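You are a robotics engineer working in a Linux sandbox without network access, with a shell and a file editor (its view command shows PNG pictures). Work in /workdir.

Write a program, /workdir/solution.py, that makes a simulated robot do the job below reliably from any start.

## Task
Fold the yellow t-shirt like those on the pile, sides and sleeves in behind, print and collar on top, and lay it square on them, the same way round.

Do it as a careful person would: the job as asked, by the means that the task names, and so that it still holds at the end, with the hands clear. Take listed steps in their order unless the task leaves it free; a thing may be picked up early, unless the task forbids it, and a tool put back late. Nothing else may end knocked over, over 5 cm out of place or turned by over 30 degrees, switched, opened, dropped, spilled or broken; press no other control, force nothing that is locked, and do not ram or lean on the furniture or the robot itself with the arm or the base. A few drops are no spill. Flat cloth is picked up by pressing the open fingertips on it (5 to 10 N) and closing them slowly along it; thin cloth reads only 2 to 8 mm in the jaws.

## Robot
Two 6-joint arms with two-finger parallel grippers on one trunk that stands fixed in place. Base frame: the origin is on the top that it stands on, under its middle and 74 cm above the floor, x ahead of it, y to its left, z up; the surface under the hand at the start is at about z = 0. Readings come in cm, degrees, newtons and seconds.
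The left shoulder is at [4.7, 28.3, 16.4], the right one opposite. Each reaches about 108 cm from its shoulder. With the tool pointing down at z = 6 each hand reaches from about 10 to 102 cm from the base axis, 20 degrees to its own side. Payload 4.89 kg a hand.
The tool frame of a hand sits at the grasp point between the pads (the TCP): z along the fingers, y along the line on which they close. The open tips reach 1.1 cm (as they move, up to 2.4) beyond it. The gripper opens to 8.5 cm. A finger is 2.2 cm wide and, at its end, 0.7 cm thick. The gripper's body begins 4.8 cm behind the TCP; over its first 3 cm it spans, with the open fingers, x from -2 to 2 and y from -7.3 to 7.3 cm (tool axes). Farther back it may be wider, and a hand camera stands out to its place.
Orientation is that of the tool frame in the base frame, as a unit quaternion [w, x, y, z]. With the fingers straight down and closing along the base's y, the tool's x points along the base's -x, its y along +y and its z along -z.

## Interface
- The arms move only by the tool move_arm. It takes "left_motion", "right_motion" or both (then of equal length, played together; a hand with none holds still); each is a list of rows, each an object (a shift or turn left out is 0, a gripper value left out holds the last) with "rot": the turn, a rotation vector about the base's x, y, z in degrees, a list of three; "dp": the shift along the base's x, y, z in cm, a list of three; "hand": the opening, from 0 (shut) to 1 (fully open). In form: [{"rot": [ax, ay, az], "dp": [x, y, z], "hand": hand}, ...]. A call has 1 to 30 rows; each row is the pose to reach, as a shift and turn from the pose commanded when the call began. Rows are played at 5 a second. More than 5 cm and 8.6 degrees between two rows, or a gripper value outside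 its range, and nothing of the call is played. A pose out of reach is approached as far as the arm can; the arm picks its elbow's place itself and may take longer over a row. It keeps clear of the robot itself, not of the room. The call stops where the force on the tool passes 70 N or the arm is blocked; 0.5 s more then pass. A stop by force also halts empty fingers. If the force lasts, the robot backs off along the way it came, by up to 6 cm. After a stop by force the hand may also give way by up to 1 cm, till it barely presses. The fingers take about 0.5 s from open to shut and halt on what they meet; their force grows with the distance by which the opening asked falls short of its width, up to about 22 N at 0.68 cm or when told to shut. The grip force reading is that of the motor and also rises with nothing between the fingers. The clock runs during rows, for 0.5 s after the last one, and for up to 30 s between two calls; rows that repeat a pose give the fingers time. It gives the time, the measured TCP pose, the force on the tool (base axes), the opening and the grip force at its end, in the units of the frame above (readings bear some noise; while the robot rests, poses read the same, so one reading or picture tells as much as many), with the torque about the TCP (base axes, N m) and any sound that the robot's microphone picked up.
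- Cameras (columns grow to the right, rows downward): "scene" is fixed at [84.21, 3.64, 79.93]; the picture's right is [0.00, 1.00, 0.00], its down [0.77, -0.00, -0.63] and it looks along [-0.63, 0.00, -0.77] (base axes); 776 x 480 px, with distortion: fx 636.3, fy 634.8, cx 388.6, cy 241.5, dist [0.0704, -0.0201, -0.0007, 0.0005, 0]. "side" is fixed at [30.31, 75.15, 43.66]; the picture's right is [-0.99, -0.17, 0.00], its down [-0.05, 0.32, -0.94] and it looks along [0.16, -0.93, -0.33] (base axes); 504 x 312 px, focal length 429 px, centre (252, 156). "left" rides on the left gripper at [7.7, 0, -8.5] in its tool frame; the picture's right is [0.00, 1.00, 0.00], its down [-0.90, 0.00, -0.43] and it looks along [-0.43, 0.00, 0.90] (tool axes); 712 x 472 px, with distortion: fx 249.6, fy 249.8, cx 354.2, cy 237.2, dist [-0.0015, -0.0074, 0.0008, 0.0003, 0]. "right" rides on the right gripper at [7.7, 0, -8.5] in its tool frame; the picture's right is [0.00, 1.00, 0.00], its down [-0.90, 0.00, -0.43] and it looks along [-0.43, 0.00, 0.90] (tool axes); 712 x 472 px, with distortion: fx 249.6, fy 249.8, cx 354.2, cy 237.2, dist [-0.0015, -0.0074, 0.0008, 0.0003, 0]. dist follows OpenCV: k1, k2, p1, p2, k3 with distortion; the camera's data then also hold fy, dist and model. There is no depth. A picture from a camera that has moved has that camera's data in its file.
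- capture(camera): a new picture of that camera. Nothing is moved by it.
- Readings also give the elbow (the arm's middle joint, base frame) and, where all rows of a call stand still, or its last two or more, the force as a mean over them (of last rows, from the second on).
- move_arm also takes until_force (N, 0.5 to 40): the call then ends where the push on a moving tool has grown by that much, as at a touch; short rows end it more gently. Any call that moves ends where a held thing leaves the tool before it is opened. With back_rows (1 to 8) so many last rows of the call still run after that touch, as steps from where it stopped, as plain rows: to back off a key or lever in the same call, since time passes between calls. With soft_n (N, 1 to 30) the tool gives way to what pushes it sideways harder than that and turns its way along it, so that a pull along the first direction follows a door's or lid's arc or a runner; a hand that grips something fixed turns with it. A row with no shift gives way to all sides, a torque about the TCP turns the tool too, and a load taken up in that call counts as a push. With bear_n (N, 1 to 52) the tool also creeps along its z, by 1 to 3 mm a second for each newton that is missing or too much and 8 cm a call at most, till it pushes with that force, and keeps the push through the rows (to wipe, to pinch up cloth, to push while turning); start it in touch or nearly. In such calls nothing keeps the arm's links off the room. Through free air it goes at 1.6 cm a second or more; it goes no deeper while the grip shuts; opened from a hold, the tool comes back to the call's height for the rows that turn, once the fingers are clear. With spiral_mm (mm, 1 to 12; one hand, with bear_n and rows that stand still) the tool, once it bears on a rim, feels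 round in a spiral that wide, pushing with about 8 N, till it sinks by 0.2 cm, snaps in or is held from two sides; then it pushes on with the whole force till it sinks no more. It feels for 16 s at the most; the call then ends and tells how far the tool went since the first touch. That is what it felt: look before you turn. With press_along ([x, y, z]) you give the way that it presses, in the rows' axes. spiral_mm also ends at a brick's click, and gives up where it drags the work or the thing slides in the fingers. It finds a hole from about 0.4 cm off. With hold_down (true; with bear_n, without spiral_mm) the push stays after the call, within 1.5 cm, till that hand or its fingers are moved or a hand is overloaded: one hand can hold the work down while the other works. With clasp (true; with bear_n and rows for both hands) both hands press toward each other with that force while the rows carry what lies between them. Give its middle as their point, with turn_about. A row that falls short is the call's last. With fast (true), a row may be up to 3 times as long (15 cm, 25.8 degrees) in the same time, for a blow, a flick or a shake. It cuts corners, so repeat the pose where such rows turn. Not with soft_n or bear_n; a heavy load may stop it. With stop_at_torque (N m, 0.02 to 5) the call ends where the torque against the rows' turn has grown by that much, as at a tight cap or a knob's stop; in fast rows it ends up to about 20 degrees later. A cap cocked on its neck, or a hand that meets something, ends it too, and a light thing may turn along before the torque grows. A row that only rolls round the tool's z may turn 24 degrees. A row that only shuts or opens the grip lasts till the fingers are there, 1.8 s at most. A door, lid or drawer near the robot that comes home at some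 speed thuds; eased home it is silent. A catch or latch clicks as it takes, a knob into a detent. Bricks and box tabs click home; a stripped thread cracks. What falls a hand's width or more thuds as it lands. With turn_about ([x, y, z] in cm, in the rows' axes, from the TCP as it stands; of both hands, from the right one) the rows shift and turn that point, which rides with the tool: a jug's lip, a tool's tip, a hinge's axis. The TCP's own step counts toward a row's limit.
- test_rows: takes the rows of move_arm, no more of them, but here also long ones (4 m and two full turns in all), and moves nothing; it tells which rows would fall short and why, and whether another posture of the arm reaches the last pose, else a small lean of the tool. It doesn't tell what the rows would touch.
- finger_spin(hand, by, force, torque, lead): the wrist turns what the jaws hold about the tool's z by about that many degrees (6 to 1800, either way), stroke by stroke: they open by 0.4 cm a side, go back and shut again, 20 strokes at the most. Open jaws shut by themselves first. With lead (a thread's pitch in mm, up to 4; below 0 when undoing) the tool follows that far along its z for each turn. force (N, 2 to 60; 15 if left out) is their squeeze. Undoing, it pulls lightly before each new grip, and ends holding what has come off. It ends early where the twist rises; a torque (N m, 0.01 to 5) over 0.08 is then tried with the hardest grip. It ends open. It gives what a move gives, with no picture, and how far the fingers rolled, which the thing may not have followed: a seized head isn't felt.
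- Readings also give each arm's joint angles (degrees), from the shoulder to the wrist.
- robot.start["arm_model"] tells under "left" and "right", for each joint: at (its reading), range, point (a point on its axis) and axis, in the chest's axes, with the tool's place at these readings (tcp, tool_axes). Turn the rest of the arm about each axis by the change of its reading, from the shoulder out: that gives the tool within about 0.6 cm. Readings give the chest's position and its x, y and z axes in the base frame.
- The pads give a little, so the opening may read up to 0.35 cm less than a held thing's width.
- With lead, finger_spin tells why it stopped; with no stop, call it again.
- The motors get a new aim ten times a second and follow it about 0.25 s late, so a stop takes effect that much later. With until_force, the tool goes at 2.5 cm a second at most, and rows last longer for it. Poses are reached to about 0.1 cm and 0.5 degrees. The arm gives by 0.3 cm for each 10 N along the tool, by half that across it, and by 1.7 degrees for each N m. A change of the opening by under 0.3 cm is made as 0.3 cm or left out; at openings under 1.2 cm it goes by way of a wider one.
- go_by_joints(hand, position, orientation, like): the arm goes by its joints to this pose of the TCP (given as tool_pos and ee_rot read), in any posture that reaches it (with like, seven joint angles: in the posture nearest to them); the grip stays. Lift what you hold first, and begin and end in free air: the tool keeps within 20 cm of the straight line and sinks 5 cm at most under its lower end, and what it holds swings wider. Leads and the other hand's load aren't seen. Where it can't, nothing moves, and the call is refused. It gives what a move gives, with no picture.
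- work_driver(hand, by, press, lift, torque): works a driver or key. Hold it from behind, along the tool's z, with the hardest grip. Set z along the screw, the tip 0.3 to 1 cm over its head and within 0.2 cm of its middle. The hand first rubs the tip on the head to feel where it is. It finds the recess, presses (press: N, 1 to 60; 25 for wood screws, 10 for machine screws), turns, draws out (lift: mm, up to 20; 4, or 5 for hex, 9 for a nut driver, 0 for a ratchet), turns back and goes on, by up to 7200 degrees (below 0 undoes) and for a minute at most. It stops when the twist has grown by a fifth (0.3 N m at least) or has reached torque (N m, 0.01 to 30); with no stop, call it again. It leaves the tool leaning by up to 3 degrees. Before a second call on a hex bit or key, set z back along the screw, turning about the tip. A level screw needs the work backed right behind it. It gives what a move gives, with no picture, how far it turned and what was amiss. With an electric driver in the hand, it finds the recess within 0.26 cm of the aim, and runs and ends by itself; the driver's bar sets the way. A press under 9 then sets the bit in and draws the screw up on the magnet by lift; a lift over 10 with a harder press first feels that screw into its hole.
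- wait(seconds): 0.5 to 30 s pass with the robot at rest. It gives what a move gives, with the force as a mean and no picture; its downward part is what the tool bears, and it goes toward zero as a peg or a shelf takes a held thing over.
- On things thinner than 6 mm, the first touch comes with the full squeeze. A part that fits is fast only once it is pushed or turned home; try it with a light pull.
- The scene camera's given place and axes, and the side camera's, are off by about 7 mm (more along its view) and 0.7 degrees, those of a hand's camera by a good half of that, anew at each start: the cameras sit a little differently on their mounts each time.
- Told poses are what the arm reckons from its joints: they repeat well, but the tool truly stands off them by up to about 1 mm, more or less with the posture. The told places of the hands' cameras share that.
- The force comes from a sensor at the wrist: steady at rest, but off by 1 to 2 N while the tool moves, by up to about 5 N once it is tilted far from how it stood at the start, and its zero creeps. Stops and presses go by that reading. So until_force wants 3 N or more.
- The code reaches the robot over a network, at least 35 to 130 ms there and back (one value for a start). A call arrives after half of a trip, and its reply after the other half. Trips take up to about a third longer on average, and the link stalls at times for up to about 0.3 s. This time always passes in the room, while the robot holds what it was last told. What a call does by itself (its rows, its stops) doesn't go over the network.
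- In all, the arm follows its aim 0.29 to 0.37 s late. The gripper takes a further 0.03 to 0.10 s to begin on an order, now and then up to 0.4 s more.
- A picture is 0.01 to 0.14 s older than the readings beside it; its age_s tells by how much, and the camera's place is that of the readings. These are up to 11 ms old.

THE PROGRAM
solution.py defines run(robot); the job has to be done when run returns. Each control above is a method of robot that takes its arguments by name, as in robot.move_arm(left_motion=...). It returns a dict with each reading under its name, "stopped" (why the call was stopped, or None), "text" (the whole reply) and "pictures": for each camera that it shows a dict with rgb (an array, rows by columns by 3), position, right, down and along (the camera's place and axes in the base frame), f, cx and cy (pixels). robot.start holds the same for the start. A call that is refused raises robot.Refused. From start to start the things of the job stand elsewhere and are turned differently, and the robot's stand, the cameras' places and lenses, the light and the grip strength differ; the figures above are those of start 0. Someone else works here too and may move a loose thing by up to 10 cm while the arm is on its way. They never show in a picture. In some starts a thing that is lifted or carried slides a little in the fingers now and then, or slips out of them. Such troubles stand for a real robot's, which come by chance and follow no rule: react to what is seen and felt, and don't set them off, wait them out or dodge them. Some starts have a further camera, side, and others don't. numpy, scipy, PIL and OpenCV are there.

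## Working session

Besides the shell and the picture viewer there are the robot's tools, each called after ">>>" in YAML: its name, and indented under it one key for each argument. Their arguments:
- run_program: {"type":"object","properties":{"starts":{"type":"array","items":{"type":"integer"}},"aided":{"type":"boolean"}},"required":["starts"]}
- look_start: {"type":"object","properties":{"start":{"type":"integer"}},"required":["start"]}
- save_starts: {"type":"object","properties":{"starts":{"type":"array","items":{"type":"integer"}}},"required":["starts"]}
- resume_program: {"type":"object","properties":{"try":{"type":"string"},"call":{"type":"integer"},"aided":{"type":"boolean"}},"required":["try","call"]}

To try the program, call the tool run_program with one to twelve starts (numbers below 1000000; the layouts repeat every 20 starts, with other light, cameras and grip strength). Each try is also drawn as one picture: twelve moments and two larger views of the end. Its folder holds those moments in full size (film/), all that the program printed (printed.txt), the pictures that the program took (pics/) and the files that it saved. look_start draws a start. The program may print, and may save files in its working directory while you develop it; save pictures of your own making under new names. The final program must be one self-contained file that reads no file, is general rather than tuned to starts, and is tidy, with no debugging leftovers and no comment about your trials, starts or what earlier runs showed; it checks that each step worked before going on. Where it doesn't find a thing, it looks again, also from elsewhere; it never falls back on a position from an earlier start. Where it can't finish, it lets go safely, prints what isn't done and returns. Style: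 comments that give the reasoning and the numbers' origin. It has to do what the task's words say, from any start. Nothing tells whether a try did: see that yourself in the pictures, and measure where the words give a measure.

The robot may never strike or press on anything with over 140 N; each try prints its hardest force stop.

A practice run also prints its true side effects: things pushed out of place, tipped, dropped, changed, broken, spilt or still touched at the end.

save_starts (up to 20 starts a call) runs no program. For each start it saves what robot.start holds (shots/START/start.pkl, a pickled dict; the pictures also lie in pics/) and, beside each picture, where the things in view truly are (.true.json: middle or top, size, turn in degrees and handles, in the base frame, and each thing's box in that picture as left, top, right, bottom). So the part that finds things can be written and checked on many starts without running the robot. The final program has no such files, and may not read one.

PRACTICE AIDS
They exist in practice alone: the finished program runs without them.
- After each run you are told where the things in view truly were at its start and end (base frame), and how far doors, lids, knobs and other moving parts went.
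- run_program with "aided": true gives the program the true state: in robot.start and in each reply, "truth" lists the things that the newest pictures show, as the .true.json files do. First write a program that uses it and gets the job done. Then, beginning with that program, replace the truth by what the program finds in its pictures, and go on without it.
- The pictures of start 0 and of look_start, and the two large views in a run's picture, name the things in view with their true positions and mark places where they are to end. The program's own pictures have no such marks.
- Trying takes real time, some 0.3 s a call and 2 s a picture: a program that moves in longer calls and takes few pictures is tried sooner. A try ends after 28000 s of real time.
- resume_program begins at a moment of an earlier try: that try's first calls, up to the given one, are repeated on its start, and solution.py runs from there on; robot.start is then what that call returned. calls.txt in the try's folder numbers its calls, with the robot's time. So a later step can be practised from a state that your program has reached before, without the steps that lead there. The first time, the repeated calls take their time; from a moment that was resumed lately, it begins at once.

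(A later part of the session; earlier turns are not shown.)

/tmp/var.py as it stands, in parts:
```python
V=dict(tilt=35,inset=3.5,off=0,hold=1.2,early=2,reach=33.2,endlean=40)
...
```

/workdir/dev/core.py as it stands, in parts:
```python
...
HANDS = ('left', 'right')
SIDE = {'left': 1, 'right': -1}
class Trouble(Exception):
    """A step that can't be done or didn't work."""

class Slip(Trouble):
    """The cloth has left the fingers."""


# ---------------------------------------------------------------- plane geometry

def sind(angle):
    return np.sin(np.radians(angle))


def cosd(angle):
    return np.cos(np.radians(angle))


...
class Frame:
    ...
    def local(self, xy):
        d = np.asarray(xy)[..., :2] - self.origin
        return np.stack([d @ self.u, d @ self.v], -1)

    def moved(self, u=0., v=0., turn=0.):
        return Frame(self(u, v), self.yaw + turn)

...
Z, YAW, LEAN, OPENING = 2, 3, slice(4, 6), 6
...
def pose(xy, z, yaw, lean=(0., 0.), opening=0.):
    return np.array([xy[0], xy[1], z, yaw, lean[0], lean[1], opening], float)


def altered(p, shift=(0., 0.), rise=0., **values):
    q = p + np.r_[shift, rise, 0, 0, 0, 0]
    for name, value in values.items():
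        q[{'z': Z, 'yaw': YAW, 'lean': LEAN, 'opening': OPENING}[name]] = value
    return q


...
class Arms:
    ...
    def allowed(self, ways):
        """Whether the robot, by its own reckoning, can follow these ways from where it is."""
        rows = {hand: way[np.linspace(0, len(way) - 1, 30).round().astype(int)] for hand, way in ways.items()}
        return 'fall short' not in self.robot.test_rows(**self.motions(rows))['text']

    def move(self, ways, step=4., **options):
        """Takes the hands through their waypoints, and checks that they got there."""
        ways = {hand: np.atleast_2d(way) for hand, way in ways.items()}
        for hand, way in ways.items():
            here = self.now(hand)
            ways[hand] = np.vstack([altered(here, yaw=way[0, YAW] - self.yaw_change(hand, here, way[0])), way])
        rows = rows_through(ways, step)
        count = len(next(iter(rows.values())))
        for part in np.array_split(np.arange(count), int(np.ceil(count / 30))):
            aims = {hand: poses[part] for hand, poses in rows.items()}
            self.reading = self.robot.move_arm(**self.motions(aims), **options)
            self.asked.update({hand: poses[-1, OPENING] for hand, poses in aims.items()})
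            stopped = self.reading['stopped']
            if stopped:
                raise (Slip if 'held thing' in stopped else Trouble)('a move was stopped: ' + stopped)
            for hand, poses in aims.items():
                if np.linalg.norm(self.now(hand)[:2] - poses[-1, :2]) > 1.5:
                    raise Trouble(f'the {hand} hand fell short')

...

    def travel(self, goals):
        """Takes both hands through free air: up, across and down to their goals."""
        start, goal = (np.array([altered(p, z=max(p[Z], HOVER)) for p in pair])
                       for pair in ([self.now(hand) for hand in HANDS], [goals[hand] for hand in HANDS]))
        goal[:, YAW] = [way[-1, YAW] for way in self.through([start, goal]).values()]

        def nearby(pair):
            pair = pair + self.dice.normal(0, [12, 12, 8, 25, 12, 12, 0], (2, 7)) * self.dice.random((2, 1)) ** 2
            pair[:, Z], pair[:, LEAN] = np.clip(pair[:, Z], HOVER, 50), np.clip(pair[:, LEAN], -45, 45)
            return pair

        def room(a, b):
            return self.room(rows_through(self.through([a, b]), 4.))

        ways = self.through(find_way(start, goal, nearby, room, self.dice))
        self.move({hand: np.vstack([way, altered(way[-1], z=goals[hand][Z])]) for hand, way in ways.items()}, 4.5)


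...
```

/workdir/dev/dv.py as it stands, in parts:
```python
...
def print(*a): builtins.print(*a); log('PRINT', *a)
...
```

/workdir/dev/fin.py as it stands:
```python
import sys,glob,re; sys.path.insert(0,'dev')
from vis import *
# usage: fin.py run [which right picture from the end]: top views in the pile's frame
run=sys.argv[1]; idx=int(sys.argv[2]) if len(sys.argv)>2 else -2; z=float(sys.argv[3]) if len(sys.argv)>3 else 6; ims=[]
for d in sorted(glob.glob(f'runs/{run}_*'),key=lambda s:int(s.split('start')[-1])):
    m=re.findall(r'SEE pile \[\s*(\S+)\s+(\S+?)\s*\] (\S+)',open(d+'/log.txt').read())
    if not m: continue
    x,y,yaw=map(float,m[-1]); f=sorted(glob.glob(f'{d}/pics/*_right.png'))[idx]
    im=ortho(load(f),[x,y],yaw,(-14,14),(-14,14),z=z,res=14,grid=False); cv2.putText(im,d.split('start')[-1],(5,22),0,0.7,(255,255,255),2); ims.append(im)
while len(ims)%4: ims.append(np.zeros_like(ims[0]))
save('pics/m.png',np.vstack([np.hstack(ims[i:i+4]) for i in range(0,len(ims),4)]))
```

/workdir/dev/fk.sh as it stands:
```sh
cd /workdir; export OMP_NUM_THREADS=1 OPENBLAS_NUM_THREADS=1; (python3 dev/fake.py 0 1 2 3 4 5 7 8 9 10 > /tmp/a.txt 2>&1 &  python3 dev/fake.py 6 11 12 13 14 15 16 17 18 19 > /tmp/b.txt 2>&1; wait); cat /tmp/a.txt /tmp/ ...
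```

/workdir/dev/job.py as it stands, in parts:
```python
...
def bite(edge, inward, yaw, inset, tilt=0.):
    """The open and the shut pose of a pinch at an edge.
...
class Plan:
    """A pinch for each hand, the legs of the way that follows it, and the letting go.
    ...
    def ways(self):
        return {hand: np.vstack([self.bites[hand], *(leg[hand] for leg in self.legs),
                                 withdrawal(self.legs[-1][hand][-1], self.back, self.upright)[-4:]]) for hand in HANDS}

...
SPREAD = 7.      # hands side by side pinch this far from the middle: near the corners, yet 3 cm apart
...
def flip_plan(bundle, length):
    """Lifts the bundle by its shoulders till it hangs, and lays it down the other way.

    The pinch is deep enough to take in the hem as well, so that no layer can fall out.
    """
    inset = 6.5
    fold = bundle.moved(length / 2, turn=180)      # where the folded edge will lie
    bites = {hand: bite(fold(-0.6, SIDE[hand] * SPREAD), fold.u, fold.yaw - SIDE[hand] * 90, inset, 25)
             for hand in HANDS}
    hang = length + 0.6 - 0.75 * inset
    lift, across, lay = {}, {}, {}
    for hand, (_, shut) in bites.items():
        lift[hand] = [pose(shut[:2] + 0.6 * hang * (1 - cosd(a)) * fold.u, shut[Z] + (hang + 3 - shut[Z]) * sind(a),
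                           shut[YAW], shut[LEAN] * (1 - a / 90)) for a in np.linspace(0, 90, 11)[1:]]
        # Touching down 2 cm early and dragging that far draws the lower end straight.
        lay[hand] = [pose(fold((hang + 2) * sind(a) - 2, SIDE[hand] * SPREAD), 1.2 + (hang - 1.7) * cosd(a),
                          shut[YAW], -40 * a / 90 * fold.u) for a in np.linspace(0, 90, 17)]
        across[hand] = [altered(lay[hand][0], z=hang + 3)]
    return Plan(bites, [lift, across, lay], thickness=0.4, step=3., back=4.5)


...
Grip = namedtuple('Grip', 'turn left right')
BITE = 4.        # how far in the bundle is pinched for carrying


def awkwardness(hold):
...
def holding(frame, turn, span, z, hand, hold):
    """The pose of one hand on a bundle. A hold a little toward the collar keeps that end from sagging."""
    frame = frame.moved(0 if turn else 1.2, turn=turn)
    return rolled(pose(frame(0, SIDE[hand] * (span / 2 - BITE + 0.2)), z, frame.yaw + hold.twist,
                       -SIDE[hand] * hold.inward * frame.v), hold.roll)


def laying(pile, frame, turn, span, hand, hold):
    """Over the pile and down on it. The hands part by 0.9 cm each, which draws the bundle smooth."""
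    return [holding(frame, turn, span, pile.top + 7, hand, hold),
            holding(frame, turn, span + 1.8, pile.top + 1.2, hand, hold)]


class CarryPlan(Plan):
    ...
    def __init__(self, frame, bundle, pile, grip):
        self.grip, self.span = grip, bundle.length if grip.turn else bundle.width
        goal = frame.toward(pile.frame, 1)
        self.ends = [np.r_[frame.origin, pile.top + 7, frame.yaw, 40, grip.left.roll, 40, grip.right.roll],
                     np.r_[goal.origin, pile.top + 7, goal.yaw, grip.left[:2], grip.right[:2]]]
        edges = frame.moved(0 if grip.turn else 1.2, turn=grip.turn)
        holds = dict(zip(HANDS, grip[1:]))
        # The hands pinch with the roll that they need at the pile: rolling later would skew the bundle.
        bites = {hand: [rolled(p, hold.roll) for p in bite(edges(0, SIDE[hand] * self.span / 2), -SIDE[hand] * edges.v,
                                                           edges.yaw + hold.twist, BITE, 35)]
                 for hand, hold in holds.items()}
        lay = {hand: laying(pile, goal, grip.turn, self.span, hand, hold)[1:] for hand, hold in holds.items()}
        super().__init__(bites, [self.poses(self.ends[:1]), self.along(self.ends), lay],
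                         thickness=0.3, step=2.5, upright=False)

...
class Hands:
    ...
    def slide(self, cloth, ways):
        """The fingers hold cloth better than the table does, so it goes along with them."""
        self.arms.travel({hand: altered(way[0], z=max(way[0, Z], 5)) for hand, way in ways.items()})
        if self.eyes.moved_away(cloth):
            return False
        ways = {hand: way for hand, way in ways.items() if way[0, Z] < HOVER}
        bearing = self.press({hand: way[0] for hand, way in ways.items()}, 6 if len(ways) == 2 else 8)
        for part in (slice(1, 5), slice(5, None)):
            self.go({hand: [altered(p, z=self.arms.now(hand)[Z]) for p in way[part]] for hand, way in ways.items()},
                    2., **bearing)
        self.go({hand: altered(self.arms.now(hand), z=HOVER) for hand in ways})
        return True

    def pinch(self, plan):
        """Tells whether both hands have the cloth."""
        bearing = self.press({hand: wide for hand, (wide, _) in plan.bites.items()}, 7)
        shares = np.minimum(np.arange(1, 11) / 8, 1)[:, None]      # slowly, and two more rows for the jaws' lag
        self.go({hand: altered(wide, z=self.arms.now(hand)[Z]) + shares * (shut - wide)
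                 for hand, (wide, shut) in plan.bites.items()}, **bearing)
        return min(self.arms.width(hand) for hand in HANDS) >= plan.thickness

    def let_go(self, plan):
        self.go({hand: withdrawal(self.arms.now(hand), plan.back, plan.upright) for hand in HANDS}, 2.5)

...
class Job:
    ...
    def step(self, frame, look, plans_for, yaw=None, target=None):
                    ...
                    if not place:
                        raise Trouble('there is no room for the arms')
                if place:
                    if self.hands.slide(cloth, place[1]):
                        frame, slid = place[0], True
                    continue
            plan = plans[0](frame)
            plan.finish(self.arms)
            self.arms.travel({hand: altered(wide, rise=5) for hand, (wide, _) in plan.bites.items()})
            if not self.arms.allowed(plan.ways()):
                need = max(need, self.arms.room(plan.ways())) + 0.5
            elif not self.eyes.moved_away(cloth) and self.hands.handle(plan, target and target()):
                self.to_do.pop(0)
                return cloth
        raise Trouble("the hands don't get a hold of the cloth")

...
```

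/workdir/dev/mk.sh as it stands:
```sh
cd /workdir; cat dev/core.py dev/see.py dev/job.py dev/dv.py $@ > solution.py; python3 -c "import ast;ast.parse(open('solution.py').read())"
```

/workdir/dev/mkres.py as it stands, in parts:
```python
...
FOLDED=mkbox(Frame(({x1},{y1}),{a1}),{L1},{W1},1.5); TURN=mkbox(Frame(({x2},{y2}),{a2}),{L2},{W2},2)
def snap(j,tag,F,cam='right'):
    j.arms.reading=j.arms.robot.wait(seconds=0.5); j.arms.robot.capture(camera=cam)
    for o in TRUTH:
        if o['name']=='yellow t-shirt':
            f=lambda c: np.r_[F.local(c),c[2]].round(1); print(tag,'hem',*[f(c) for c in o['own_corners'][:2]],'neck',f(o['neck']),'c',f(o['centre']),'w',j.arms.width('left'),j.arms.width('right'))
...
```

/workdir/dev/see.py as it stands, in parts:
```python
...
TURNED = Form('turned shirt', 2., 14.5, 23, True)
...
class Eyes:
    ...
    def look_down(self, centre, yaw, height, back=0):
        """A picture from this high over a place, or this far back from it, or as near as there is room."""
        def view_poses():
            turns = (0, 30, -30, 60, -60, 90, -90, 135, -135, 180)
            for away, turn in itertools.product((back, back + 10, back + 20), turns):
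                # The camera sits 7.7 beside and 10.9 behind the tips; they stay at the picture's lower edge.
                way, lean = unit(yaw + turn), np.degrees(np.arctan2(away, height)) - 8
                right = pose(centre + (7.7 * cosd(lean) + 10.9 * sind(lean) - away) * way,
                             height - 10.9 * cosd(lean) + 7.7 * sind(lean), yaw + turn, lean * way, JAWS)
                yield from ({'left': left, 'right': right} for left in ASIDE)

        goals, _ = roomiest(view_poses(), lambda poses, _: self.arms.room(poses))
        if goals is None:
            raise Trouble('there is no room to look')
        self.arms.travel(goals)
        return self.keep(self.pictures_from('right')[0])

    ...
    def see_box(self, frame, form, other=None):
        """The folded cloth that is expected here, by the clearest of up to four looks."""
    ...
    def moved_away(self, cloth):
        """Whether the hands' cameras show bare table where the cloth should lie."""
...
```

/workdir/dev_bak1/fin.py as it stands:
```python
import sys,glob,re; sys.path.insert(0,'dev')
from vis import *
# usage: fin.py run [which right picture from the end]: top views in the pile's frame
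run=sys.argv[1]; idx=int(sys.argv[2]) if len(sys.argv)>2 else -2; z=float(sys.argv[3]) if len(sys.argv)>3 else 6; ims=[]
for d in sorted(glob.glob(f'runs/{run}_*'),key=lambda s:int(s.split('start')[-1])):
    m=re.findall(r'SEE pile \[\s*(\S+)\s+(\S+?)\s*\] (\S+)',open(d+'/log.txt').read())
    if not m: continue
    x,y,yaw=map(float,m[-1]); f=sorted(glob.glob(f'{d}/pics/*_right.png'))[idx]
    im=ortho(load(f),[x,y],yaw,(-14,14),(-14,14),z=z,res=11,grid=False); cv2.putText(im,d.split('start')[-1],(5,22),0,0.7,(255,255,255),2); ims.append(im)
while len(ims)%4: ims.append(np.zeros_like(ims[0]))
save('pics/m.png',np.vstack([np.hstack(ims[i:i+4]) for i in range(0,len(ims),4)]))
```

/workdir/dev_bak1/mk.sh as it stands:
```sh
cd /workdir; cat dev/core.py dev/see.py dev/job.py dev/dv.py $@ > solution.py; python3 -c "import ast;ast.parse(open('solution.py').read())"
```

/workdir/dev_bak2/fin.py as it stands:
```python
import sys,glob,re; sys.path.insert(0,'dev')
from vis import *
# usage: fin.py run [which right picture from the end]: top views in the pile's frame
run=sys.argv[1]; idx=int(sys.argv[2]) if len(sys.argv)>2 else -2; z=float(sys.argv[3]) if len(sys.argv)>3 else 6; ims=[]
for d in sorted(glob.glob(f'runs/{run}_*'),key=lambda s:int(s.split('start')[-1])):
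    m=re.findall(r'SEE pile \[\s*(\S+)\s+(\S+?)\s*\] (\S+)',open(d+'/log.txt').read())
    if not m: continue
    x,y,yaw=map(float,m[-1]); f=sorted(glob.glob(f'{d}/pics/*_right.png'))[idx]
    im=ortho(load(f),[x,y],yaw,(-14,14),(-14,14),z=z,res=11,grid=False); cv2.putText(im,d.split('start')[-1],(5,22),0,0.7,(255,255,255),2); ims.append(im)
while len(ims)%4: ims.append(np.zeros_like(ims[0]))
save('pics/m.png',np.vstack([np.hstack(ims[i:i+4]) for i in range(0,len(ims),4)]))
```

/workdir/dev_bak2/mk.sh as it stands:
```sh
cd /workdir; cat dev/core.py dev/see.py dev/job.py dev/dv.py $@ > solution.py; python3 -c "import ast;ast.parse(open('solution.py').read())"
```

```bash
cd /workdir; python3 dev/mkres.py runs/035_start0; cat > dev/mflip.py <<'EOF'
def flip_plan(bundle, length):
    inset = V['inset']; e=V['early']
    fold = bundle.moved(length / 2, turn=180)
    bites = {hand: bite(fold(-0.6, SIDE[hand] * SPREAD), fold.u, fold.yaw - SIDE[hand] * 90, inset, V['tilt']) for hand in HANDS}
    hang = length + 0.6 - 0.75 * inset
    lift, across, lay = {}, {}, {}
    for hand, (_, shut) in bites.items():
        lift[hand] = [pose(shut[:2] + 0.6 * hang * (1 - cosd(a)) * fold.u, shut[Z] + (hang + 3 - shut[Z]) * sind(a),
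                           shut[YAW], shut[LEAN] * (1 - a / 90)) for a in np.linspace(0, 90, 11)[1:]]
        lay[hand] = [pose(fold((hang + e) * sind(a) - e, SIDE[hand] * SPREAD), 1.2 + (hang - 1.7) * cosd(a),
                          shut[YAW], -V['endlean'] * (a / 90)**V.get('pw',1) * fold.u) for a in np.linspace(0, 90, 17)]
        across[hand] = [altered(lay[hand][0], z=hang + 3)]
    return Plan(bites, [lift, across, lay], thickness=0.4, step=3., back=4.5)
def main(j):
    B=FOLDED; F=B.frame; plan=flip_plan(F,B.length); A,H=j.arms,j.hands
    A.travel({hand: altered(wide, rise=5) for hand, (wide, _) in plan.bites.items()})
    H.pinch(plan); snap(j,'pinched',F)
    for leg in plan.legs: A.move(leg,3)
    snap(j,'lay',F)
    H.let_go(plan)
    b=j.eyes.see_box(F.moved(turn=180),TURNED); snap(j,'end',b.frame); print(V,b.length,b.width,F.local(b.frame.origin), 'flowers',b.frame.local(b.flowers).mean(0)[0]+b.length/2)
EOF
cat > dev/rs.sh <<'EOF'
cd /workdir; echo "V=dict(dict(inset=6.5,tilt=25,early=2,endlean=40),$1)" > /tmp/v.py; sh dev/mk.sh /tmp/res.py /tmp/v.py ${2:-dev/mflip.py}
EOF
sh dev/rs.sh "early=6"
```

```text
(no output)
```

>>> resume_program:
  try: "035_start0"
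  call: 63
  aided: true

```text
start 0: the program ran to its end; ended at 143 s after 17 calls; force stops 0; side effects: none; picture: runs/039_start0/film.png
truly, at the start (base frame, cm): yellow t-shirt middle [39.6, 5.7, 0.2], its own corners (two of the hem, then the upper outer ends) [[22.8, -13.4, 0.2], [16.3, 16.0, 0.3], [44.5, 30.4, 0.3], [54.4, -14.6, 0.3]], the middle of its top edge [57.2, 9.6, 0.2], 100% lying open; folded yellow t-shirt middle [42.8, -33.2, 3.0], turned -118.0 degrees; folded yellow t-shirt middle [42.5, -34.0, 1.0], turned -121.0 degrees; silk primula pot middle [74.0, 52.8, 6.5], turned -90.0 degrees
truly, at the end (base frame, cm): yellow t-shirt middle [45.4, 6.4, 1.2], its own corners (two of the hem, then the upper outer ends) [[55.0, 4.8, 1.5], [50.5, -2.2, 1.1], [48.9, 9.4, 2.6], [45.3, 1.7, 1.0]], the middle of its top edge [52.5, 0.1, 0.8], 28% lying open; folded yellow t-shirt middle [42.8, -33.2, 3.0], turned -118.0 degrees
pinched hem [ 4.9 -4.3  2.8] [5.3 4.3 2.7] neck [5.7 1.2 1.1] c [-1.5 -0.1  1.2] w 0.88 0.83
lay hem [-7.1 -4.2  3.1] [-6.9  4.3  3.3] neck [-5.2  1.3  2.9] c [-0.1 -0.3  1.2] w 0.8 0.8
end hem [8.4 4.4 1.5] [ 8.8 -3.9  1.1] neck [ 9.1 -0.9  0.8] c [-0.4  0.1  1.2] w 2.87 8.52
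{'inset': 6.5, 'tilt': 25, 'early': 6, 'endlean': 40} 17.854786953560723 17.202978311666485 [-0.5  -0.25] flowers 7.156881961790891
```

```bash
cd /workdir; sh dev/rs.sh "early=3,endlean=66"
```

```text
(no output)
```

>>> resume_program:
  try: "035_start0"
  call: 63
  aided: true

```text
start 0: the program ran to its end; ended at 133 s after 9 calls; force stops 1, the hardest at 70 N; side effects: posy tee is still touched; picture: runs/040_start0/film.png
truly, at the start (base frame, cm): yellow t-shirt middle [39.6, 5.7, 0.2], its own corners (two of the hem, then the upper outer ends) [[22.8, -13.4, 0.2], [16.3, 16.0, 0.3], [44.5, 30.4, 0.3], [54.4, -14.6, 0.3]], the middle of its top edge [57.2, 9.6, 0.2], 100% lying open; folded yellow t-shirt middle [42.8, -33.2, 3.0], turned -118.0 degrees; folded yellow t-shirt middle [42.5, -34.0, 1.0], turned -121.0 degrees; silk primula pot middle [74.0, 52.8, 6.5], turned -90.0 degrees
truly, at the end (base frame, cm): yellow t-shirt middle [45.0, 6.7, 1.4], its own corners (two of the hem, then the upper outer ends) [[53.9, 5.8, 3.2], [49.1, -1.2, 3.2], [48.8, 9.7, 2.5], [45.0, 2.2, 1.0]], the middle of its top edge [49.4, 2.1, 3.5], 26% lying open; folded yellow t-shirt middle [42.8, -33.2, 3.0], turned -118.0 degrees; folded yellow t-shirt middle [42.5, -34.0, 1.0], turned -121.0 degrees
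pinched hem [ 4.9 -4.4  2.7] [5.3 4.4 2.6] neck [5.8 1.3 1.1] c [-1.5 -0.1  1.2] w 0.88 0.83
Traceback (most recent call last):
  File "solution.py", line 1373, in run
    try: main(resumed(Spy(robot)))
         ~~~~^^^^^^^^^^^^^^^^^^^^^
  File "solution.py", line 1393, in main
    for leg in plan.legs: A.move(leg,3)
                          ~~~~~~^^^^^^^
  File "solution.py", line 1307, in g
    try: r = f(*a, **k)
             ~^^^^^^^^^
  File "solution.py", line 361, in move
    raise (Slip if 'held thing' in stopped else Trouble)('a move was stopped: ' + stopped)
<run_path>.Trouble: a move was stopped: stopped in row 18 (right hand): the force on the tool passed its limit at 70 N (the readings are from after the stop); the commanded pose is now the measured one
```

```bash
cd /workdir; sed -i "s/bite(fold(-0.6, SIDE\[hand\] \* SPREAD), fold.u, fold.yaw - SIDE\[hand\] \* 90, inset, V\['tilt'\])/bite(fold(V.get('edge',-0.6), SIDE[hand] * SPREAD), fold.u, fold.yaw - SIDE[hand] * 90, inset-0.6-V.get('edge',-0.6), V['tilt'])/" dev/mflip.py; sh dev/rs.sh "tilt=0,inset=6.0,edge=0.3"
```

```text
(no output)
```

>>> resume_program:
  try: "035_start0"
  call: 63
  aided: true

```text
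start 0: the program ran to its end; ended at 143 s after 17 calls; force stops 0; side effects: none; picture: runs/041_start0/film.png
truly, at the start (base frame, cm): yellow t-shirt middle [39.6, 5.7, 0.2], its own corners (two of the hem, then the upper outer ends) [[22.8, -13.4, 0.2], [16.3, 16.0, 0.3], [44.5, 30.4, 0.3], [54.4, -14.6, 0.3]], the middle of its top edge [57.2, 9.6, 0.2], 100% lying open; folded yellow t-shirt middle [42.8, -33.2, 3.0], turned -118.0 degrees; folded yellow t-shirt middle [42.5, -34.0, 1.0], turned -121.0 degrees; silk primula pot middle [74.0, 52.8, 6.5], turned -90.0 degrees
truly, at the end (base frame, cm): yellow t-shirt middle [45.4, 5.7, 1.2], its own corners (two of the hem, then the upper outer ends) [[54.9, 5.1, 1.4], [52.1, -2.2, 1.3], [48.4, 9.0, 2.7], [46.2, 1.3, 1.0]], the middle of its top edge [51.2, 0.9, 1.1], 28% lying open; folded yellow t-shirt middle [42.8, -33.2, 3.0], turned -118.0 degrees
pinched hem [ 4.9 -4.4  1.3] [5.8 4.3 2.4] neck [6.1 1.1 1.7] c [-1.  -0.1  1.1] w 0.71 0.8
lay hem [-6.2 -4.4  1.8] [-6.5  4.2  3.5] neck [-5.2  1.1  2.9] c [-0.4  0.2  1.3] w 0.59 0.71
end hem [7.9 4.2 1.4] [ 9.1 -3.6  1.3] neck [ 6.8 -1.3  1.1] c [-0.7 -0.   1.2] w 2.92 8.52
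{'inset': 6.0, 'tilt': 0, 'early': 2, 'endlean': 40, 'edge': 0.3} 18.03535703187335 17.024189484770336 [-1.17  0.18] flowers 6.2163921157768165
```

```bash
cd /workdir; rm -rf dev_bak3; cp -r dev dev_bak3; grep -l VETO runs/03[0-8]*/log.txt | wc -l; grep -h -o 'grip -\?[0-9]* (.*' runs/03[34]*/log.txt | sort | uniq -c | sort -rn | head -30; python3 - <<'EOF'
def sub(f,a,b):
    s=open(f).read(); assert s.count(a)==1,(f,a,s.count(a)); open(f,'w').write(s.replace(a,b))
J,C,S='dev/job.py','dev/core.py','dev/see.py'
sub(J,'''    The pinch is deep enough to take in the hem as well, so that no layer can fall out.
    """
    inset = 6.5
''','''    The pinch takes in the hem as well, which lies about 17 cm from the fold, so that no layer
    can fall out. It goes no deeper, since half of what it takes of the hem is lost to the front.
    """
    inset = np.clip(length - 13.7, 5.6, 6.8)
''')
sub(J,'''    """Over the pile and down on it. The hands part by 0.9 cm each, which draws the bundle smooth."""
    return [holding(frame, turn, span, pile.top + 7, hand, hold),
''','''    """Over the pile and down on it. The hands part by 0.9 cm each, which draws the bundle smooth."""
    return [holding(frame.moved(-RUN_IN), turn, span, pile.top + 7, hand, hold),
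''')
sub(J,'''BITE = 4.        # how far in the bundle is pinched for carrying
''','''BITE = 4.        # how far in the bundle is pinched for carrying
RUN_IN = 2.2     # it comes down this far toward its collar, so that its sagging fold trails and can't tuck under
''')
sub(J,"np.r_[goal.origin, pile.top + 7, goal.yaw,","np.r_[goal(-RUN_IN, 0), pile.top + 7, goal.yaw,")
sub(C,'''class Slip(Trouble):
    """The cloth has left the fingers."""
''','''class Slip(Trouble):
    """The cloth has left the fingers."""


class Short(Trouble):
    """The robot has kept a hand from where it was sent."""
''')
sub(C,"raise Trouble(f'the {hand} hand fell short')","raise Short(f'the {hand} hand fell short')")
sub(C,'''    def travel(self, goals):
        """Takes both hands through free air: up, across and down to their goals."""
''','''    def travel(self, goals):
        """Takes both hands through free air to their goals. Tells whether they got there."""
        for _ in range(2):
            try:
                self.move(self.route(goals), 4.5)
                return True
            except Short:      # in some postures the robot wants more room than this model does
                continue
        return False

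    def route(self, goals):
        """The hands' ways up, across and down to their goals."""
''')
sub(C,'''        self.move({hand: np.vstack([way, altered(way[-1], z=goals[hand][Z])]) for hand, way in ways.items()}, 4.5)
''','''        return {hand: np.vstack([way, altered(way[-1], z=goals[hand][Z])]) for hand, way in ways.items()}
''')
sub(J,'''        self.arms.travel({hand: altered(way[0], z=max(way[0, Z], 5)) for hand, way in ways.items()})
        if self.eyes.moved_away(cloth):
            return False
''','''        over = {hand: altered(way[0], z=max(way[0, Z], 5)) for hand, way in ways.items()}
        if not self.arms.travel(over) or self.eyes.moved_away(cloth):
            return False
''')
sub(J,'''            self.arms.travel({hand: altered(wide, rise=5) for hand, (wide, _) in plan.bites.items()})
            if not self.arms.allowed(plan.ways()):
''','''            over = {hand: altered(wide, rise=5) for hand, (wide, _) in plan.bites.items()}
            if not (self.arms.travel(over) and self.arms.allowed(plan.ways())):
''')
sub(S,"        self.arms.travel(goals)\n","        self.arms.travel(goals)      # a picture from a little short of there does as well\n")
EOF
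grep -n "out of reach" runs/038_start40/log.txt | cut -c130-600; sh dev/fk.sh | cut -c1-220
```

```text
12
     15 grip 0 (40, 0, 0) (40, 0, 0)
      3 grip 0 (40, 0, 180) (40, 0, 0)
      3 grip 0 (40, 0, 0) (40, 0, 180)
      3 grip 0 (40, -8, 180) (40, 0, 0)
      3 grip -90 (40, 0, 0) (40, 0, 180)
      2 grip 0 (50, 8, 0) (30, 16, 0)
      2 grip 0 (40, 0, 0) (10, 24, 0)
      2 grip 0 (40, -16, 180) (40, 8, 0)
      1 grip 0 (40, 16, 0) (30, 16, 0)
      1 grip 0 (40, 0, 0) (10, 32, 0)
      1 grip 0 (30, -8, 180) (40, 8, 0)
5.92 ('left hand out of reach, approached as far as the arm can', 'row 26 (row 26: the arm would meet the other arm; short by 0.4 cm and 1.0 degrees)')
w5.92 ('right hand out of reach, approached as far as the arm can', 'row 4 (row 4: the arm would meet the other arm; short by 1.6 cm and 0.0 degrees)')
0 [39.1  5.6] 12 | 3.2 | 2.6 | 2.4 | slide2 [48.  9.] 152 | 2.4 | grip 0 (40, 0, 0) (40, 0, 0) | 3.5 | pot 21 rows 708 cpu 3
1 [36.8 14.2] 1 | slide3 [39.  9.] 25 | 2.9 | 2.3 | 2.4 | slide2 [48. 12.] 174 | 2.4 | grip 0 (40, 0, 0) (40, 0, 0) | 6.8 | pot 22 rows 752 cpu 4
2 [46.8 -4.6] 9 | 6.6 | 4.7 | 2.4 | slide2 [48. -3.] 163 | 2.4 | grip 0 (40, 0, 0) (40, 0, 0) | 6.8 | pot 99 rows 709 cpu 4
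3 [32.8 -5.9] 2 | slide3 [39. -6.] -6 | 2.5 | 1.9 | 0.7 | slide2 [42. -6.] -137 | 2.4 | grip 0 (40, -16, 180) (40, 8, 0) | 0.4 | pot 18 rows 784 cpu 9
4 [24.9  7.2] -53 | slide3 none | slide1 [39.  6.] -13 | 3.0 | slide2 [27.  3.] -61 | 2.1 | 0.7 | slide2 [33.  6.] -150 | 2.4 | grip -90 (40, 0, 0) (40, 0, 180) | 1.1 | pot 20 rows 999 cpu 111
5 [43.9 11.2] -2 | slide3 [45.  9.] -2 | 4.3 | 2.1 | 2.4 | slide2 [48.  9.] -152 | 2.0 | grip 0 (40, -16, 180) (30, 8, 0) | 0.4 | pot 99 rows 795 cpu 8
7 [38.  11.8] 1 | slide3 [39.  6.] 9 | 2.7 | 2.9 | 2.4 | slide2 [48.  9.] 176 | 2.4 | grip 0 (40, 0, 0) (40, 0, 0) | 3.7 | pot 23 rows 755 cpu 4
8 [37.8  1.9] 8 | 2.0 | 0.9 | 2.4 | slide2 [48.  3.] -144 | 2.4 | grip 0 (40, -16, 180) (40, 0, 0) | 1.1 | pot 16 rows 710 cpu 5
9 [31.5 -5.4] 8 | slide3 [39. -3.] -0 | 3.2 | 2.2 | 0.8 | slide2 [42. -3.] -137 | 2.4 | grip 0 (40, -8, 180) (40, 0, 0) | 0.7 | pot 15 rows 789 cpu 9
10 [41.6  3.7] 20 | 4.4 | 3.1 | 2.4 | slide2 [48.  6.] 160 | 2.4 | grip 0 (40, 0, 0) (40, 0, 0) | 6.8 | pot 22 rows 712 cpu 2
6 [28.7  4.1] -68 | slide3 none | slide1 [42. 12.] -12 | 2.2 | slide2 [36. 12.] 28 | 1.1 | 2.4 | slide2 [45. 18.] -163 | 1.2 | grip 0 (40, 0, 0) (40, 0, 180) | 1.1 | pot 9 rows 907 cpu 84
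11 [30.  -2.7] -8 | slide3 [39. -3.] 0 | 3.2 | 2.2 | 2.4 | slide2 [42. -3.] 171 | 2.4 | grip 0 (40, 0, 0) (40, 0, 0) | 5.5 | pot 20 rows 765 cpu 5
12 [40.2  9.5] -15 | slide3 [45.  9.] -7 | 4.8 | 2.1 | 2.4 | slide2 [51.  9.] 145 | 2.1 | grip 0 (40, 0, 0) (10, 24, 0) | 0.8 | pot 19 rows 769 cpu 4
13 [32.1 -3.2] -7 | slide3 [39. -3.] -7 | 2.3 | 2.6 | 2.4 | slide2 [45. -3.] -173 | 2.1 | grip 0 (40, 0, 180) (40, 0, 0) | 0.4 | pot 99 rows 787 cpu 4
14 [30.6 -8.4] 7 | slide3 [42. -6.] -1 | 3.0 | 3.3 | 2.4 | slide2 [45. -6.] 154 | 2.3 | grip 0 (40, 24, 0) (10, 16, 0) | 0.5 | pot 17 rows 781 cpu 7
15 [35.7 -1.4] 1 | slide3 [39.  0.] 1 | 2.4 | 2.2 | 2.4 | slide2 [48.  0.] 168 | 2.4 | grip 0 (40, 0, 0) (40, 0, 0) | 6.8 | pot 19 rows 765 cpu 4
16 [34.9 -6.6] -2 | slide3 [39. -6.] -10 | 2.8 | 2.1 | 2.4 | slide2 [48. -9.] -151 | 2.4 | grip 0 (40, -8, 180) (40, 0, 0) | 0.9 | pot 22 rows 786 cpu 4
17 [35.8  1.5] -12 | slide3 [39.  0.] -4 | 2.1 | 3.0 | 2.4 | slide2 [48.  0.] -156 | 2.4 | grip 0 (40, -8, 180) (40, 0, 0) | 0.7 | pot 21 rows 781 cpu 4
18 [38.8 -4. ] -23 | 1.3 | 1.6 | 2.4 | slide2 [45. -9.] -172 | 2.1 | grip 0 (30, -8, 180) (40, 0, 0) | 0.7 | pot 99 rows 739 cpu 5
19 [43.2 -3.5] -9 | 6.1 | 5.8 | 2.4 | slide2 [51. -6.] -143 | 2.4 | grip 0 (40, 0, 0) (40, 0, 0) | 6.8 | pot 99 rows 705 cpu 4
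```

```bash
cd /workdir; grep -H -B1 VETO runs/03[0-8]*/log.txt | sed 's/runs.//; s/.log.txt//' | cut -c1-250 | tail -24; sh dev/mk.sh
```

```text
--
037_start3-    right hand would fall short: row 21, 22, 23, 24 (row 21: the arm would meet the other arm; short by 1.3 cm and 4.0 degrees; no clear posture reaches the last pose from here; it does with the tool turned by [5.0, 14.0, 4.0] degrees abou
037_start3:   VETO 0.62
--
037_start303-    left hand would fall short: row 27, 28, 29, 30 (row 27: the arm would meet the other arm; short by 1.5 cm and 2.0 degrees; no clear posture reaches the last pose from here; it does with the tool turned by [6.0, -13.0, 5.0] degrees ab
037_start303:   VETO 0.42
--
037_start306-    left hand would fall short: row 8, 9, 10 (row 8: the arm would meet the other arm; short by 0.4 cm and 1.0 degrees; no clear posture reaches the last pose from here)
037_start306:   VETO 0.89
--
037_start343-    left hand would fall short: row 25, 26, 27, 28, 29 (row 25: the arm would meet the other arm; short by 0.5 cm and 1.0 degrees; another posture of the arm reaches the last pose)
037_start343:   VETO 0.65
--
038_start3-    right hand would fall short: row 18, 19, 20, 21, 22, 23 (row 18: the arm would meet the other arm; short by 0.3 cm and 1.0 degrees; another posture of the arm reaches the last pose)
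038_start3:   VETO 0.55
--
038_start303-    right hand would fall short: row 18, 19, 20, 21, 22, 23 (row 18: the arm would meet the other arm; short by 1.9 cm and 4.0 degrees; another posture of the arm reaches the last pose)
038_start303:   VETO 0.28
--
038_start323-right hand would fall short: row 22 (row 22: the arm would meet the other arm; short by 1.7 cm and 3.0 degrees; another posture of the arm reaches t
038_start323:   VETO 0.61
--
038_start343-    right hand would fall short: row 21, 22 (row 21: the arm would meet the other arm; short by 0.3 cm and 1.0 degrees; another posture of the arm reaches the last pose)
038_start343:   VETO 0.99
```

```bash
cd /workdir; grep -c VETO runs/03[0-8]*/log.txt | grep -v ':0' | tr '\n' ' '; echo; grep -h 'allowed' runs/03[345]*/log.txt | awk '{print $2}' | sort -n | head -30 | tr '\n' ' '
```

```text
runs/030_start18/log.txt:1 runs/030_start3/log.txt:1 runs/035_start303/log.txt:1 runs/035_start323/log.txt:1 runs/037_start3/log.txt:1 runs/037_start303/log.txt:1 runs/037_start306/log.txt:1 runs/037_start343/log.txt:1 runs/038_start3/log.txt:1 runs/038_start303/log.txt:1 runs/038_start323/log.txt:1 runs/038_start343/log.txt:1 
0.42 0.54 0.56 0.59 0.62 0.7 0.84 1.19 1.22 1.24 1.26 1.3 1.31 1.31 1.48 1.48 1.66 1.67 1.69 1.7 1.74 1.76 1.77 1.82 1.87 1.88 1.88 1.89 1.93 1.94 
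```

>>> run_program:
  starts: [501,502,503,504,505,506,507,509,512,514,516,518]

```text
start 501: the program ran to its end; ended at 186 s after 114 calls; force stops 0; side effects: none; picture: runs/042_start501/film.png
truly, at the start (base frame, cm): yellow t-shirt middle [37.3, 14.2, 0.2], its own corners (two of the hem, then the upper outer ends) [[17.0, -1.1, 0.2], [16.6, 29.0, 0.3], [47.1, 37.3, 0.3], [47.7, -8.7, 0.3]], the middle of its top edge [55.3, 14.4, 0.2], 100% lying open; folded yellow t-shirt middle [46.0, -28.3, 3.0], turned -96.0 degrees; folded yellow t-shirt middle [46.5, -29.0, 1.0], turned -98.0 degrees; silk primula pot middle [74.0, 62.8, 6.5], turned -90.0 degrees
truly, at the end (base frame, cm): yellow t-shirt middle [44.9, -28.5, 5.6], its own corners (two of the hem, then the upper outer ends) [[54.5, -25.4, 4.8], [53.0, -33.5, 4.9], [47.8, -24.3, 5.9], [47.5, -32.2, 5.5]], the middle of its top edge [54.4, -29.9, 4.6], 25% lying open; folded yellow t-shirt middle [46.1, -28.3, 3.0], turned -96.0 degrees; folded yellow t-shirt middle [46.5, -29.0, 1.0], turned -98.0 degrees
The shirt lies folded on the pile.

start 502: the program ran to its end; ended at 174 s after 102 calls; force stops 0; side effects: none; picture: runs/042_start502/film.png
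truly, at the start (base frame, cm): yellow t-shirt middle [47.3, -4.5, 0.2], its own corners (two of the hem, then the upper outer ends) [[29.5, -22.7, 0.2], [24.6, 7.0, 0.3], [53.5, 19.8, 0.3], [61.0, -25.6, 0.3]], the middle of its top edge [65.0, -1.6, 0.2], 100% lying open; folded yellow t-shirt middle [43.8, -39.1, 3.0], turned -107.0 degrees; folded yellow t-shirt middle [43.9, -39.9, 1.0], turned -109.0 degrees; silk primula pot middle [74.0, 47.8, 6.5], turned -90.0 degrees
truly, at the end (base frame, cm): yellow t-shirt middle [43.1, -38.9, 5.5], its own corners (two of the hem, then the upper outer ends) [[52.3, -36.0, 4.3], [50.5, -46.7, 4.8], [46.4, -35.2, 6.1], [43.7, -42.1, 5.3]], the middle of its top edge [52.1, -41.6, 4.5], 26% lying open; folded yellow t-shirt middle [43.8, -39.1, 3.0], turned -107.0 degrees; folded yellow t-shirt middle [43.9, -39.9, 1.0], turned -109.0 degrees
The shirt lies folded on the pile.

start 503: the program ran to its end; ended at 216 s after 115 calls; force stops 0; side effects: none; picture: runs/042_start503/film.png
truly, at the start (base frame, cm): yellow t-shirt middle [33.3, -5.9, 0.2], its own corners (two of the hem, then the upper outer ends) [[13.4, -21.8, 0.2], [12.2, 8.3, 0.3], [42.4, 17.5, 0.3], [44.3, -28.5, 0.3]], the middle of its top edge [51.3, -5.1, 0.2], 100% lying open; folded yellow t-shirt middle [33.2, -44.9, 3.0], turned -63.0 degrees; silk primula pot middle [64.0, 47.8, 6.5], turned -90.0 degrees; folded yellow t-shirt middle [34.0, -45.1, 1.0], turned -66.0 degrees
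truly, at the end (base frame, cm): yellow t-shirt middle [32.7, -45.8, 5.4], its own corners (two of the hem, then the upper outer ends) [[37.5, -36.2, 5.0], [42.9, -45.8, 5.2], [33.1, -41.1, 5.2], [36.2, -46.6, 4.8]], the middle of its top edge [41.6, -42.5, 4.5], 27% lying open; folded yellow t-shirt middle [33.2, -44.9, 3.0], turned -63.0 degrees; folded yellow t-shirt middle [34.0, -45.1, 1.0], turned -66.0 degrees; silk primula pot middle [64.0, 47.8, 6.5], turned -90.0 degrees
The shirt lies folded on the pile.

start 504: the program ran to its end; ended at 398 s after 144 calls; force stops 0; side effects: none; picture: runs/042_start504/film.png
truly, at the start (base frame, cm): yellow t-shirt middle [25.2, 6.8, 0.2], its own corners (two of the hem, then the upper outer ends) [[0.8, 14.1, 0.2], [24.8, 32.3, 0.3], [49.6, 12.7, 0.3], [12.9, -15.1, 0.3]], the middle of its top edge [36.0, -7.5, 0.2], 100% lying open
truly, at the end (base frame, cm): yellow t-shirt middle [-17.5, -8.4, 5.7], its own corners (two of the hem, then the upper outer ends) [[-7.4, -8.3, 5.4], [-11.8, -16.5, 6.0], [-13.6, -5.5, 6.9], [-16.7, -12.7, 5.6]], the middle of its top edge [-9.2, -13.2, 6.7], 24% lying open; folded yellow t-shirt middle [-16.3, -8.8, 3.0], turned -116.0 degrees; folded yellow t-shirt middle [-15.8, -9.4, 1.0], turned -118.0 degrees
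The shirt lies folded on the pile.

start 505: the program ran to its end; ended at 200 s after 114 calls; force stops 0; side effects: none; picture: runs/042_start505/film.png
truly, at the start (base frame, cm): yellow t-shirt middle [44.4, 11.2, 0.2], its own corners (two of the hem, then the upper outer ends) [[23.4, -3.2, 0.2], [24.4, 26.9, 0.3], [55.3, 33.8, 0.3], [53.7, -12.2, 0.3]], the middle of its top edge [62.4, 10.6, 0.2], 100% lying open; silk primula pot middle [74.0, 57.8, 6.5], turned -90.0 degrees; folded yellow t-shirt middle [28.3, -36.3, 3.0], turned -78.0 degrees; folded yellow t-shirt middle [29.0, -36.4, 1.0], turned -81.0 degrees
truly, at the end (base frame, cm): yellow t-shirt middle [27.5, -36.6, 5.6], its own corners (two of the hem, then the upper outer ends) [[34.5, -30.2, 5.0], [37.0, -39.8, 5.1], [29.9, -33.1, 5.5], [30.5, -38.6, 4.7]], the middle of its top edge [36.6, -34.7, 4.9], 26% lying open; folded yellow t-shirt middle [28.3, -36.3, 3.0], turned -78.0 degrees; folded yellow t-shirt middle [29.0, -36.4, 1.0], turned -81.0 degrees
The shirt lies folded on the pile.

start 506: the program ran to its end; ended at 308 s after 128 calls; force stops 0; side effects: none; picture: runs/042_start506/film.png
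truly, at the start (base frame, cm): yellow t-shirt middle [28.9, 3.7, 0.2], its own corners (two of the hem, then the upper outer ends) [[7.2, 17.0, 0.2], [35.1, 28.3, 0.3], [54.0, 3.0, 0.3], [11.4, -14.4, 0.3]], the middle of its top edge [35.7, -13.0, 0.2], 100% lying open; silk primula pot middle [82.6, 13.3, 6.5], turned -135.0 degrees
truly, at the end (base frame, cm): yellow t-shirt middle [-9.6, -20.4, 5.5], its own corners (two of the hem, then the upper outer ends) [[-1.1, -24.7, 4.3], [-7.8, -29.9, 5.2], [-5.8, -19.8, 5.5], [-10.0, -23.9, 4.8]], the middle of its top edge [-4.3, -27.4, 4.5], 27% lying open; folded yellow t-shirt middle [-8.8, -21.0, 3.0], turned -145.0 degrees; folded yellow t-shirt middle [-9.1, -21.7, 1.0], turned -148.0 degrees
The shirt lies folded on the pile.

start 507: the program ran to its end; ended at 199 s after 116 calls; force stops 0; side effects: none; picture: runs/042_start507/film.png
truly, at the start (base frame, cm): yellow t-shirt middle [38.5, 11.8, 0.2], its own corners (two of the hem, then the upper outer ends) [[18.3, -3.6, 0.2], [17.7, 26.5, 0.3], [48.1, 35.0, 0.3], [49.0, -11.0, 0.3]], the middle of its top edge [56.5, 12.2, 0.2], 100% lying open; silk primula pot middle [74.0, 62.8, 6.5], turned -90.0 degrees; folded yellow t-shirt middle [36.2, -30.7, 3.0], turned -94.0 degrees; folded yellow t-shirt middle [36.7, -31.4, 1.0], turned -97.0 degrees
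truly, at the end (base frame, cm): yellow t-shirt middle [35.1, -31.2, 5.5], its own corners (two of the hem, then the upper outer ends) [[42.8, -26.4, 4.5], [44.0, -35.8, 5.1], [37.0, -27.2, 5.5], [37.6, -33.8, 4.8]], the middle of its top edge [43.9, -31.5, 4.9], 26% lying open; folded yellow t-shirt middle [36.2, -30.7, 3.0], turned -94.0 degrees; folded yellow t-shirt middle [36.7, -31.4, 1.0], turned -97.0 degrees
The shirt lies folded on the pile.

start 509: the program ran to its end; ended at 232 s after 123 calls; force stops 0; side effects: none; picture: runs/042_start509/film.png
truly, at the start (base frame, cm): yellow t-shirt middle [32.0, -5.3, 0.2], its own corners (two of the hem, then the upper outer ends) [[13.7, -23.0, 0.2], [9.6, 6.8, 0.2], [38.9, 18.8, 0.3], [45.1, -26.8, 0.3]], the middle of its top edge [49.8, -2.9, 0.2], 100% lying open; folded yellow t-shirt middle [34.7, -49.1, 3.0], turned -71.0 degrees; silk primula pot middle [64.0, 42.8, 6.5], turned -90.0 degrees; folded yellow t-shirt middle [35.4, -49.1, 1.0], turned -74.0 degrees
truly, at the end (base frame, cm): yellow t-shirt middle [34.1, -49.8, 5.4], its own corners (two of the hem, then the upper outer ends) [[41.2, -42.7, 5.2], [43.4, -50.3, 5.4], [33.7, -44.6, 5.9], [38.2, -53.0, 5.3]], the middle of its top edge [42.6, -47.4, 4.9], 25% lying open; folded yellow t-shirt middle [34.7, -49.1, 3.0], turned -71.0 degrees; folded yellow t-shirt middle [35.4, -49.1, 1.0], turned -74.0 degrees; silk primula pot middle [64.0, 42.8, 6.5], turned -90.0 degrees
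The shirt lies folded on the pile.

start 512: the program ran to its end; ended at 192 s after 114 calls; force stops 0; side effects: none; picture: runs/042_start512/film.png
truly, at the start (base frame, cm): yellow t-shirt middle [40.7, 9.4, 0.2], its own corners (two of the hem, then the upper outer ends) [[16.9, 0.3, 0.2], [24.9, 29.4, 0.2], [56.6, 28.9, 0.3], [44.3, -15.5, 0.3]], the middle of its top edge [58.0, 4.6, 0.2], 100% lying open; silk primula pot middle [74.0, 57.8, 6.5], turned -90.0 degrees; folded yellow t-shirt middle [27.3, -23.9, 3.0], turned -117.0 degrees; folded yellow t-shirt middle [27.1, -24.8, 1.0], turned -120.0 degrees
truly, at the end (base frame, cm): yellow t-shirt middle [26.6, -23.9, 5.4], its own corners (two of the hem, then the upper outer ends) [[36.9, -22.8, 5.1], [31.5, -32.7, 5.5], [29.8, -21.9, 5.1], [27.3, -28.2, 4.7]], the middle of its top edge [34.8, -28.2, 4.3], 27% lying open; folded yellow t-shirt middle [27.3, -23.9, 3.0], turned -117.0 degrees; folded yellow t-shirt middle [27.1, -24.8, 1.0], turned -120.0 degrees
The shirt lies folded on the pile.

start 514: the program ran to its end; ended at 199 s after 115 calls; force stops 0; side effects: none; picture: runs/042_start514/film.png
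truly, at the start (base frame, cm): yellow t-shirt middle [31.1, -8.3, 0.2], its own corners (two of the hem, then the upper outer ends) [[12.5, -25.7, 0.2], [9.0, 4.2, 0.3], [38.4, 15.7, 0.3], [43.8, -30.0, 0.3]], the middle of its top edge [49.0, -6.2, 0.2], 100% lying open; silk primula pot middle [69.0, 42.8, 6.5], turned -90.0 degrees
truly, at the end (base frame, cm): yellow t-shirt middle [25.0, -45.4, 5.4], its own corners (two of the hem, then the upper outer ends) [[36.0, -44.7, 5.2], [30.8, -54.3, 5.3], [28.5, -42.3, 5.7], [24.6, -49.8, 4.9]], the middle of its top edge [32.4, -49.9, 5.5], 26% lying open; folded yellow t-shirt middle [25.9, -45.5, 3.0], turned -116.0 degrees; folded yellow t-shirt middle [25.7, -46.4, 1.0], turned -118.0 degrees
The shirt lies folded on the pile.

start 516: the program ran to its end; ended at 217 s after 123 calls; force stops 0; side effects: none; picture: runs/042_start516/film.png
truly, at the start (base frame, cm): yellow t-shirt middle [35.4, -6.6, 0.2], its own corners (two of the hem, then the upper outer ends) [[14.3, -20.8, 0.2], [15.5, 9.2, 0.3], [46.4, 16.0, 0.3], [44.6, -30.0, 0.3]], the middle of its top edge [53.4, -7.3, 0.2], 100% lying open; folded yellow t-shirt middle [35.9, -46.1, 3.0], turned -61.0 degrees; folded yellow t-shirt middle [36.6, -46.4, 1.0], turned -64.0 degrees; silk primula pot middle [74.0, 47.8, 6.5], turned -90.0 degrees
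truly, at the end (base frame, cm): yellow t-shirt middle [35.3, -46.6, 5.4], its own corners (two of the hem, then the upper outer ends) [[40.6, -37.0, 4.8], [46.0, -47.8, 5.0], [35.5, -42.4, 5.5], [38.7, -47.9, 4.7]], the middle of its top edge [43.9, -42.6, 4.9], 27% lying open; folded yellow t-shirt middle [35.9, -46.1, 3.0], turned -61.0 degrees; folded yellow t-shirt middle [36.6, -46.4, 1.0], turned -64.0 degrees
The shirt lies folded on the pile.

start 518: the program ran to its end; ended at 201 s after 111 calls; force stops 0; side effects: none; picture: runs/042_start518/film.png
truly, at the start (base frame, cm): yellow t-shirt middle [39.2, -4.2, 0.2], its own corners (two of the hem, then the upper outer ends) [[14.5, -10.0, 0.2], [26.3, 17.7, 0.3], [57.6, 13.0, 0.3], [39.5, -29.3, 0.3]], the middle of its top edge [55.8, -11.3, 0.2], 100% lying open; folded yellow t-shirt middle [32.9, -52.3, 3.0], turned -74.0 degrees; folded yellow t-shirt middle [33.6, -52.3, 1.0], turned -77.0 degrees; silk primula pot middle [69.0, 42.8, 6.5], turned -90.0 degrees
truly, at the end (base frame, cm): yellow t-shirt middle [32.0, -53.2, 5.6], its own corners (two of the hem, then the upper outer ends) [[39.1, -45.4, 5.1], [41.7, -55.5, 4.6], [32.5, -49.0, 6.0], [34.4, -55.1, 5.1]], the middle of its top edge [41.3, -50.9, 4.8], 26% lying open; folded yellow t-shirt middle [32.9, -52.3, 3.0], turned -74.0 degrees; folded yellow t-shirt middle [33.6, -52.3, 1.0], turned -77.0 degrees
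The shirt lies folded on the pile.
```

```bash
cd /workdir; python3 dev/fin.py 042 -1 5.5; for n in 501 502 503 504 505 506 507 509 512 514 516 518; do echo -n "$n "; for k in folded_shirt turned_shirt shirt_on_the_pile; do grep "SEE $k" runs/042_start$n/log.txt | tail -1 | sed 's/.*\] //' | awk '{printf "%s x %s (%s) | ", $2,$3,$4}'; done; grep -E -o 'VETO|POOR|PUT BACK|MOVED|TROUBLE in [a-z_]*|unclear' runs/042_start$n/log.txt | tr '\n' ' '; echo; done
```

```text
501 19.5 x 17.1 (0.56) | 18.28 x 16.89 (0.2) | 17.73 x 17.21 (0.4) | 
502 19.89 x 18.46 (0.63) | 17.44 x 17.82 (0.45) | 17.78 x 17.33 (0.59) | 
503 19.77 x 17.53 (0.61) | 18.27 x 17.19 (0.32) | 17.98 x 17.42 (0.55) | TROUBLE in move 
504 19.85 x 17.79 (0.53) | 17.97 x 17.35 (0.26) | 18.17 x 16.42 (0.29) | TROUBLE in move 
505 20.19 x 17.12 (0.59) | 17.88 x 16.85 (0.42) | 17.63 x 17.48 (0.44) | 
506 19.52 x 17.94 (0.66) | 17.61 x 17.86 (0.23) | 17.55 x 18.38 (0.35) | TROUBLE in move 
507 18.94 x 17.86 (0.79) | 18.17 x 17.52 (0.26) | 17.42 x 18.06 (0.58) | TROUBLE in move 
509 19.93 x 16.85 (0.62) | 17.64 x 16.5 (0.3) | 17.37 x 16.55 (0.51) | TROUBLE in move VETO 
512 19.47 x 18.56 (0.6) | 18.02 x 18.06 (0.44) | 17.63 x 17.5 (0.6) | 
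514 19.52 x 18.32 (0.52) | 17.97 x 17.59 (0.22) | 17.39 x 17.26 (0.33) | 
516 19.8 x 18.1 (0.51) | 17.94 x 17.83 (0.3) | 17.8 x 17.7 (0.4) | TROUBLE in move VETO 
518 19.55 x 17.82 (0.62) | 17.57 x 17.84 (0.13) | 17.38 x 17.59 (0.44) | TROUBLE in move VETO 
```

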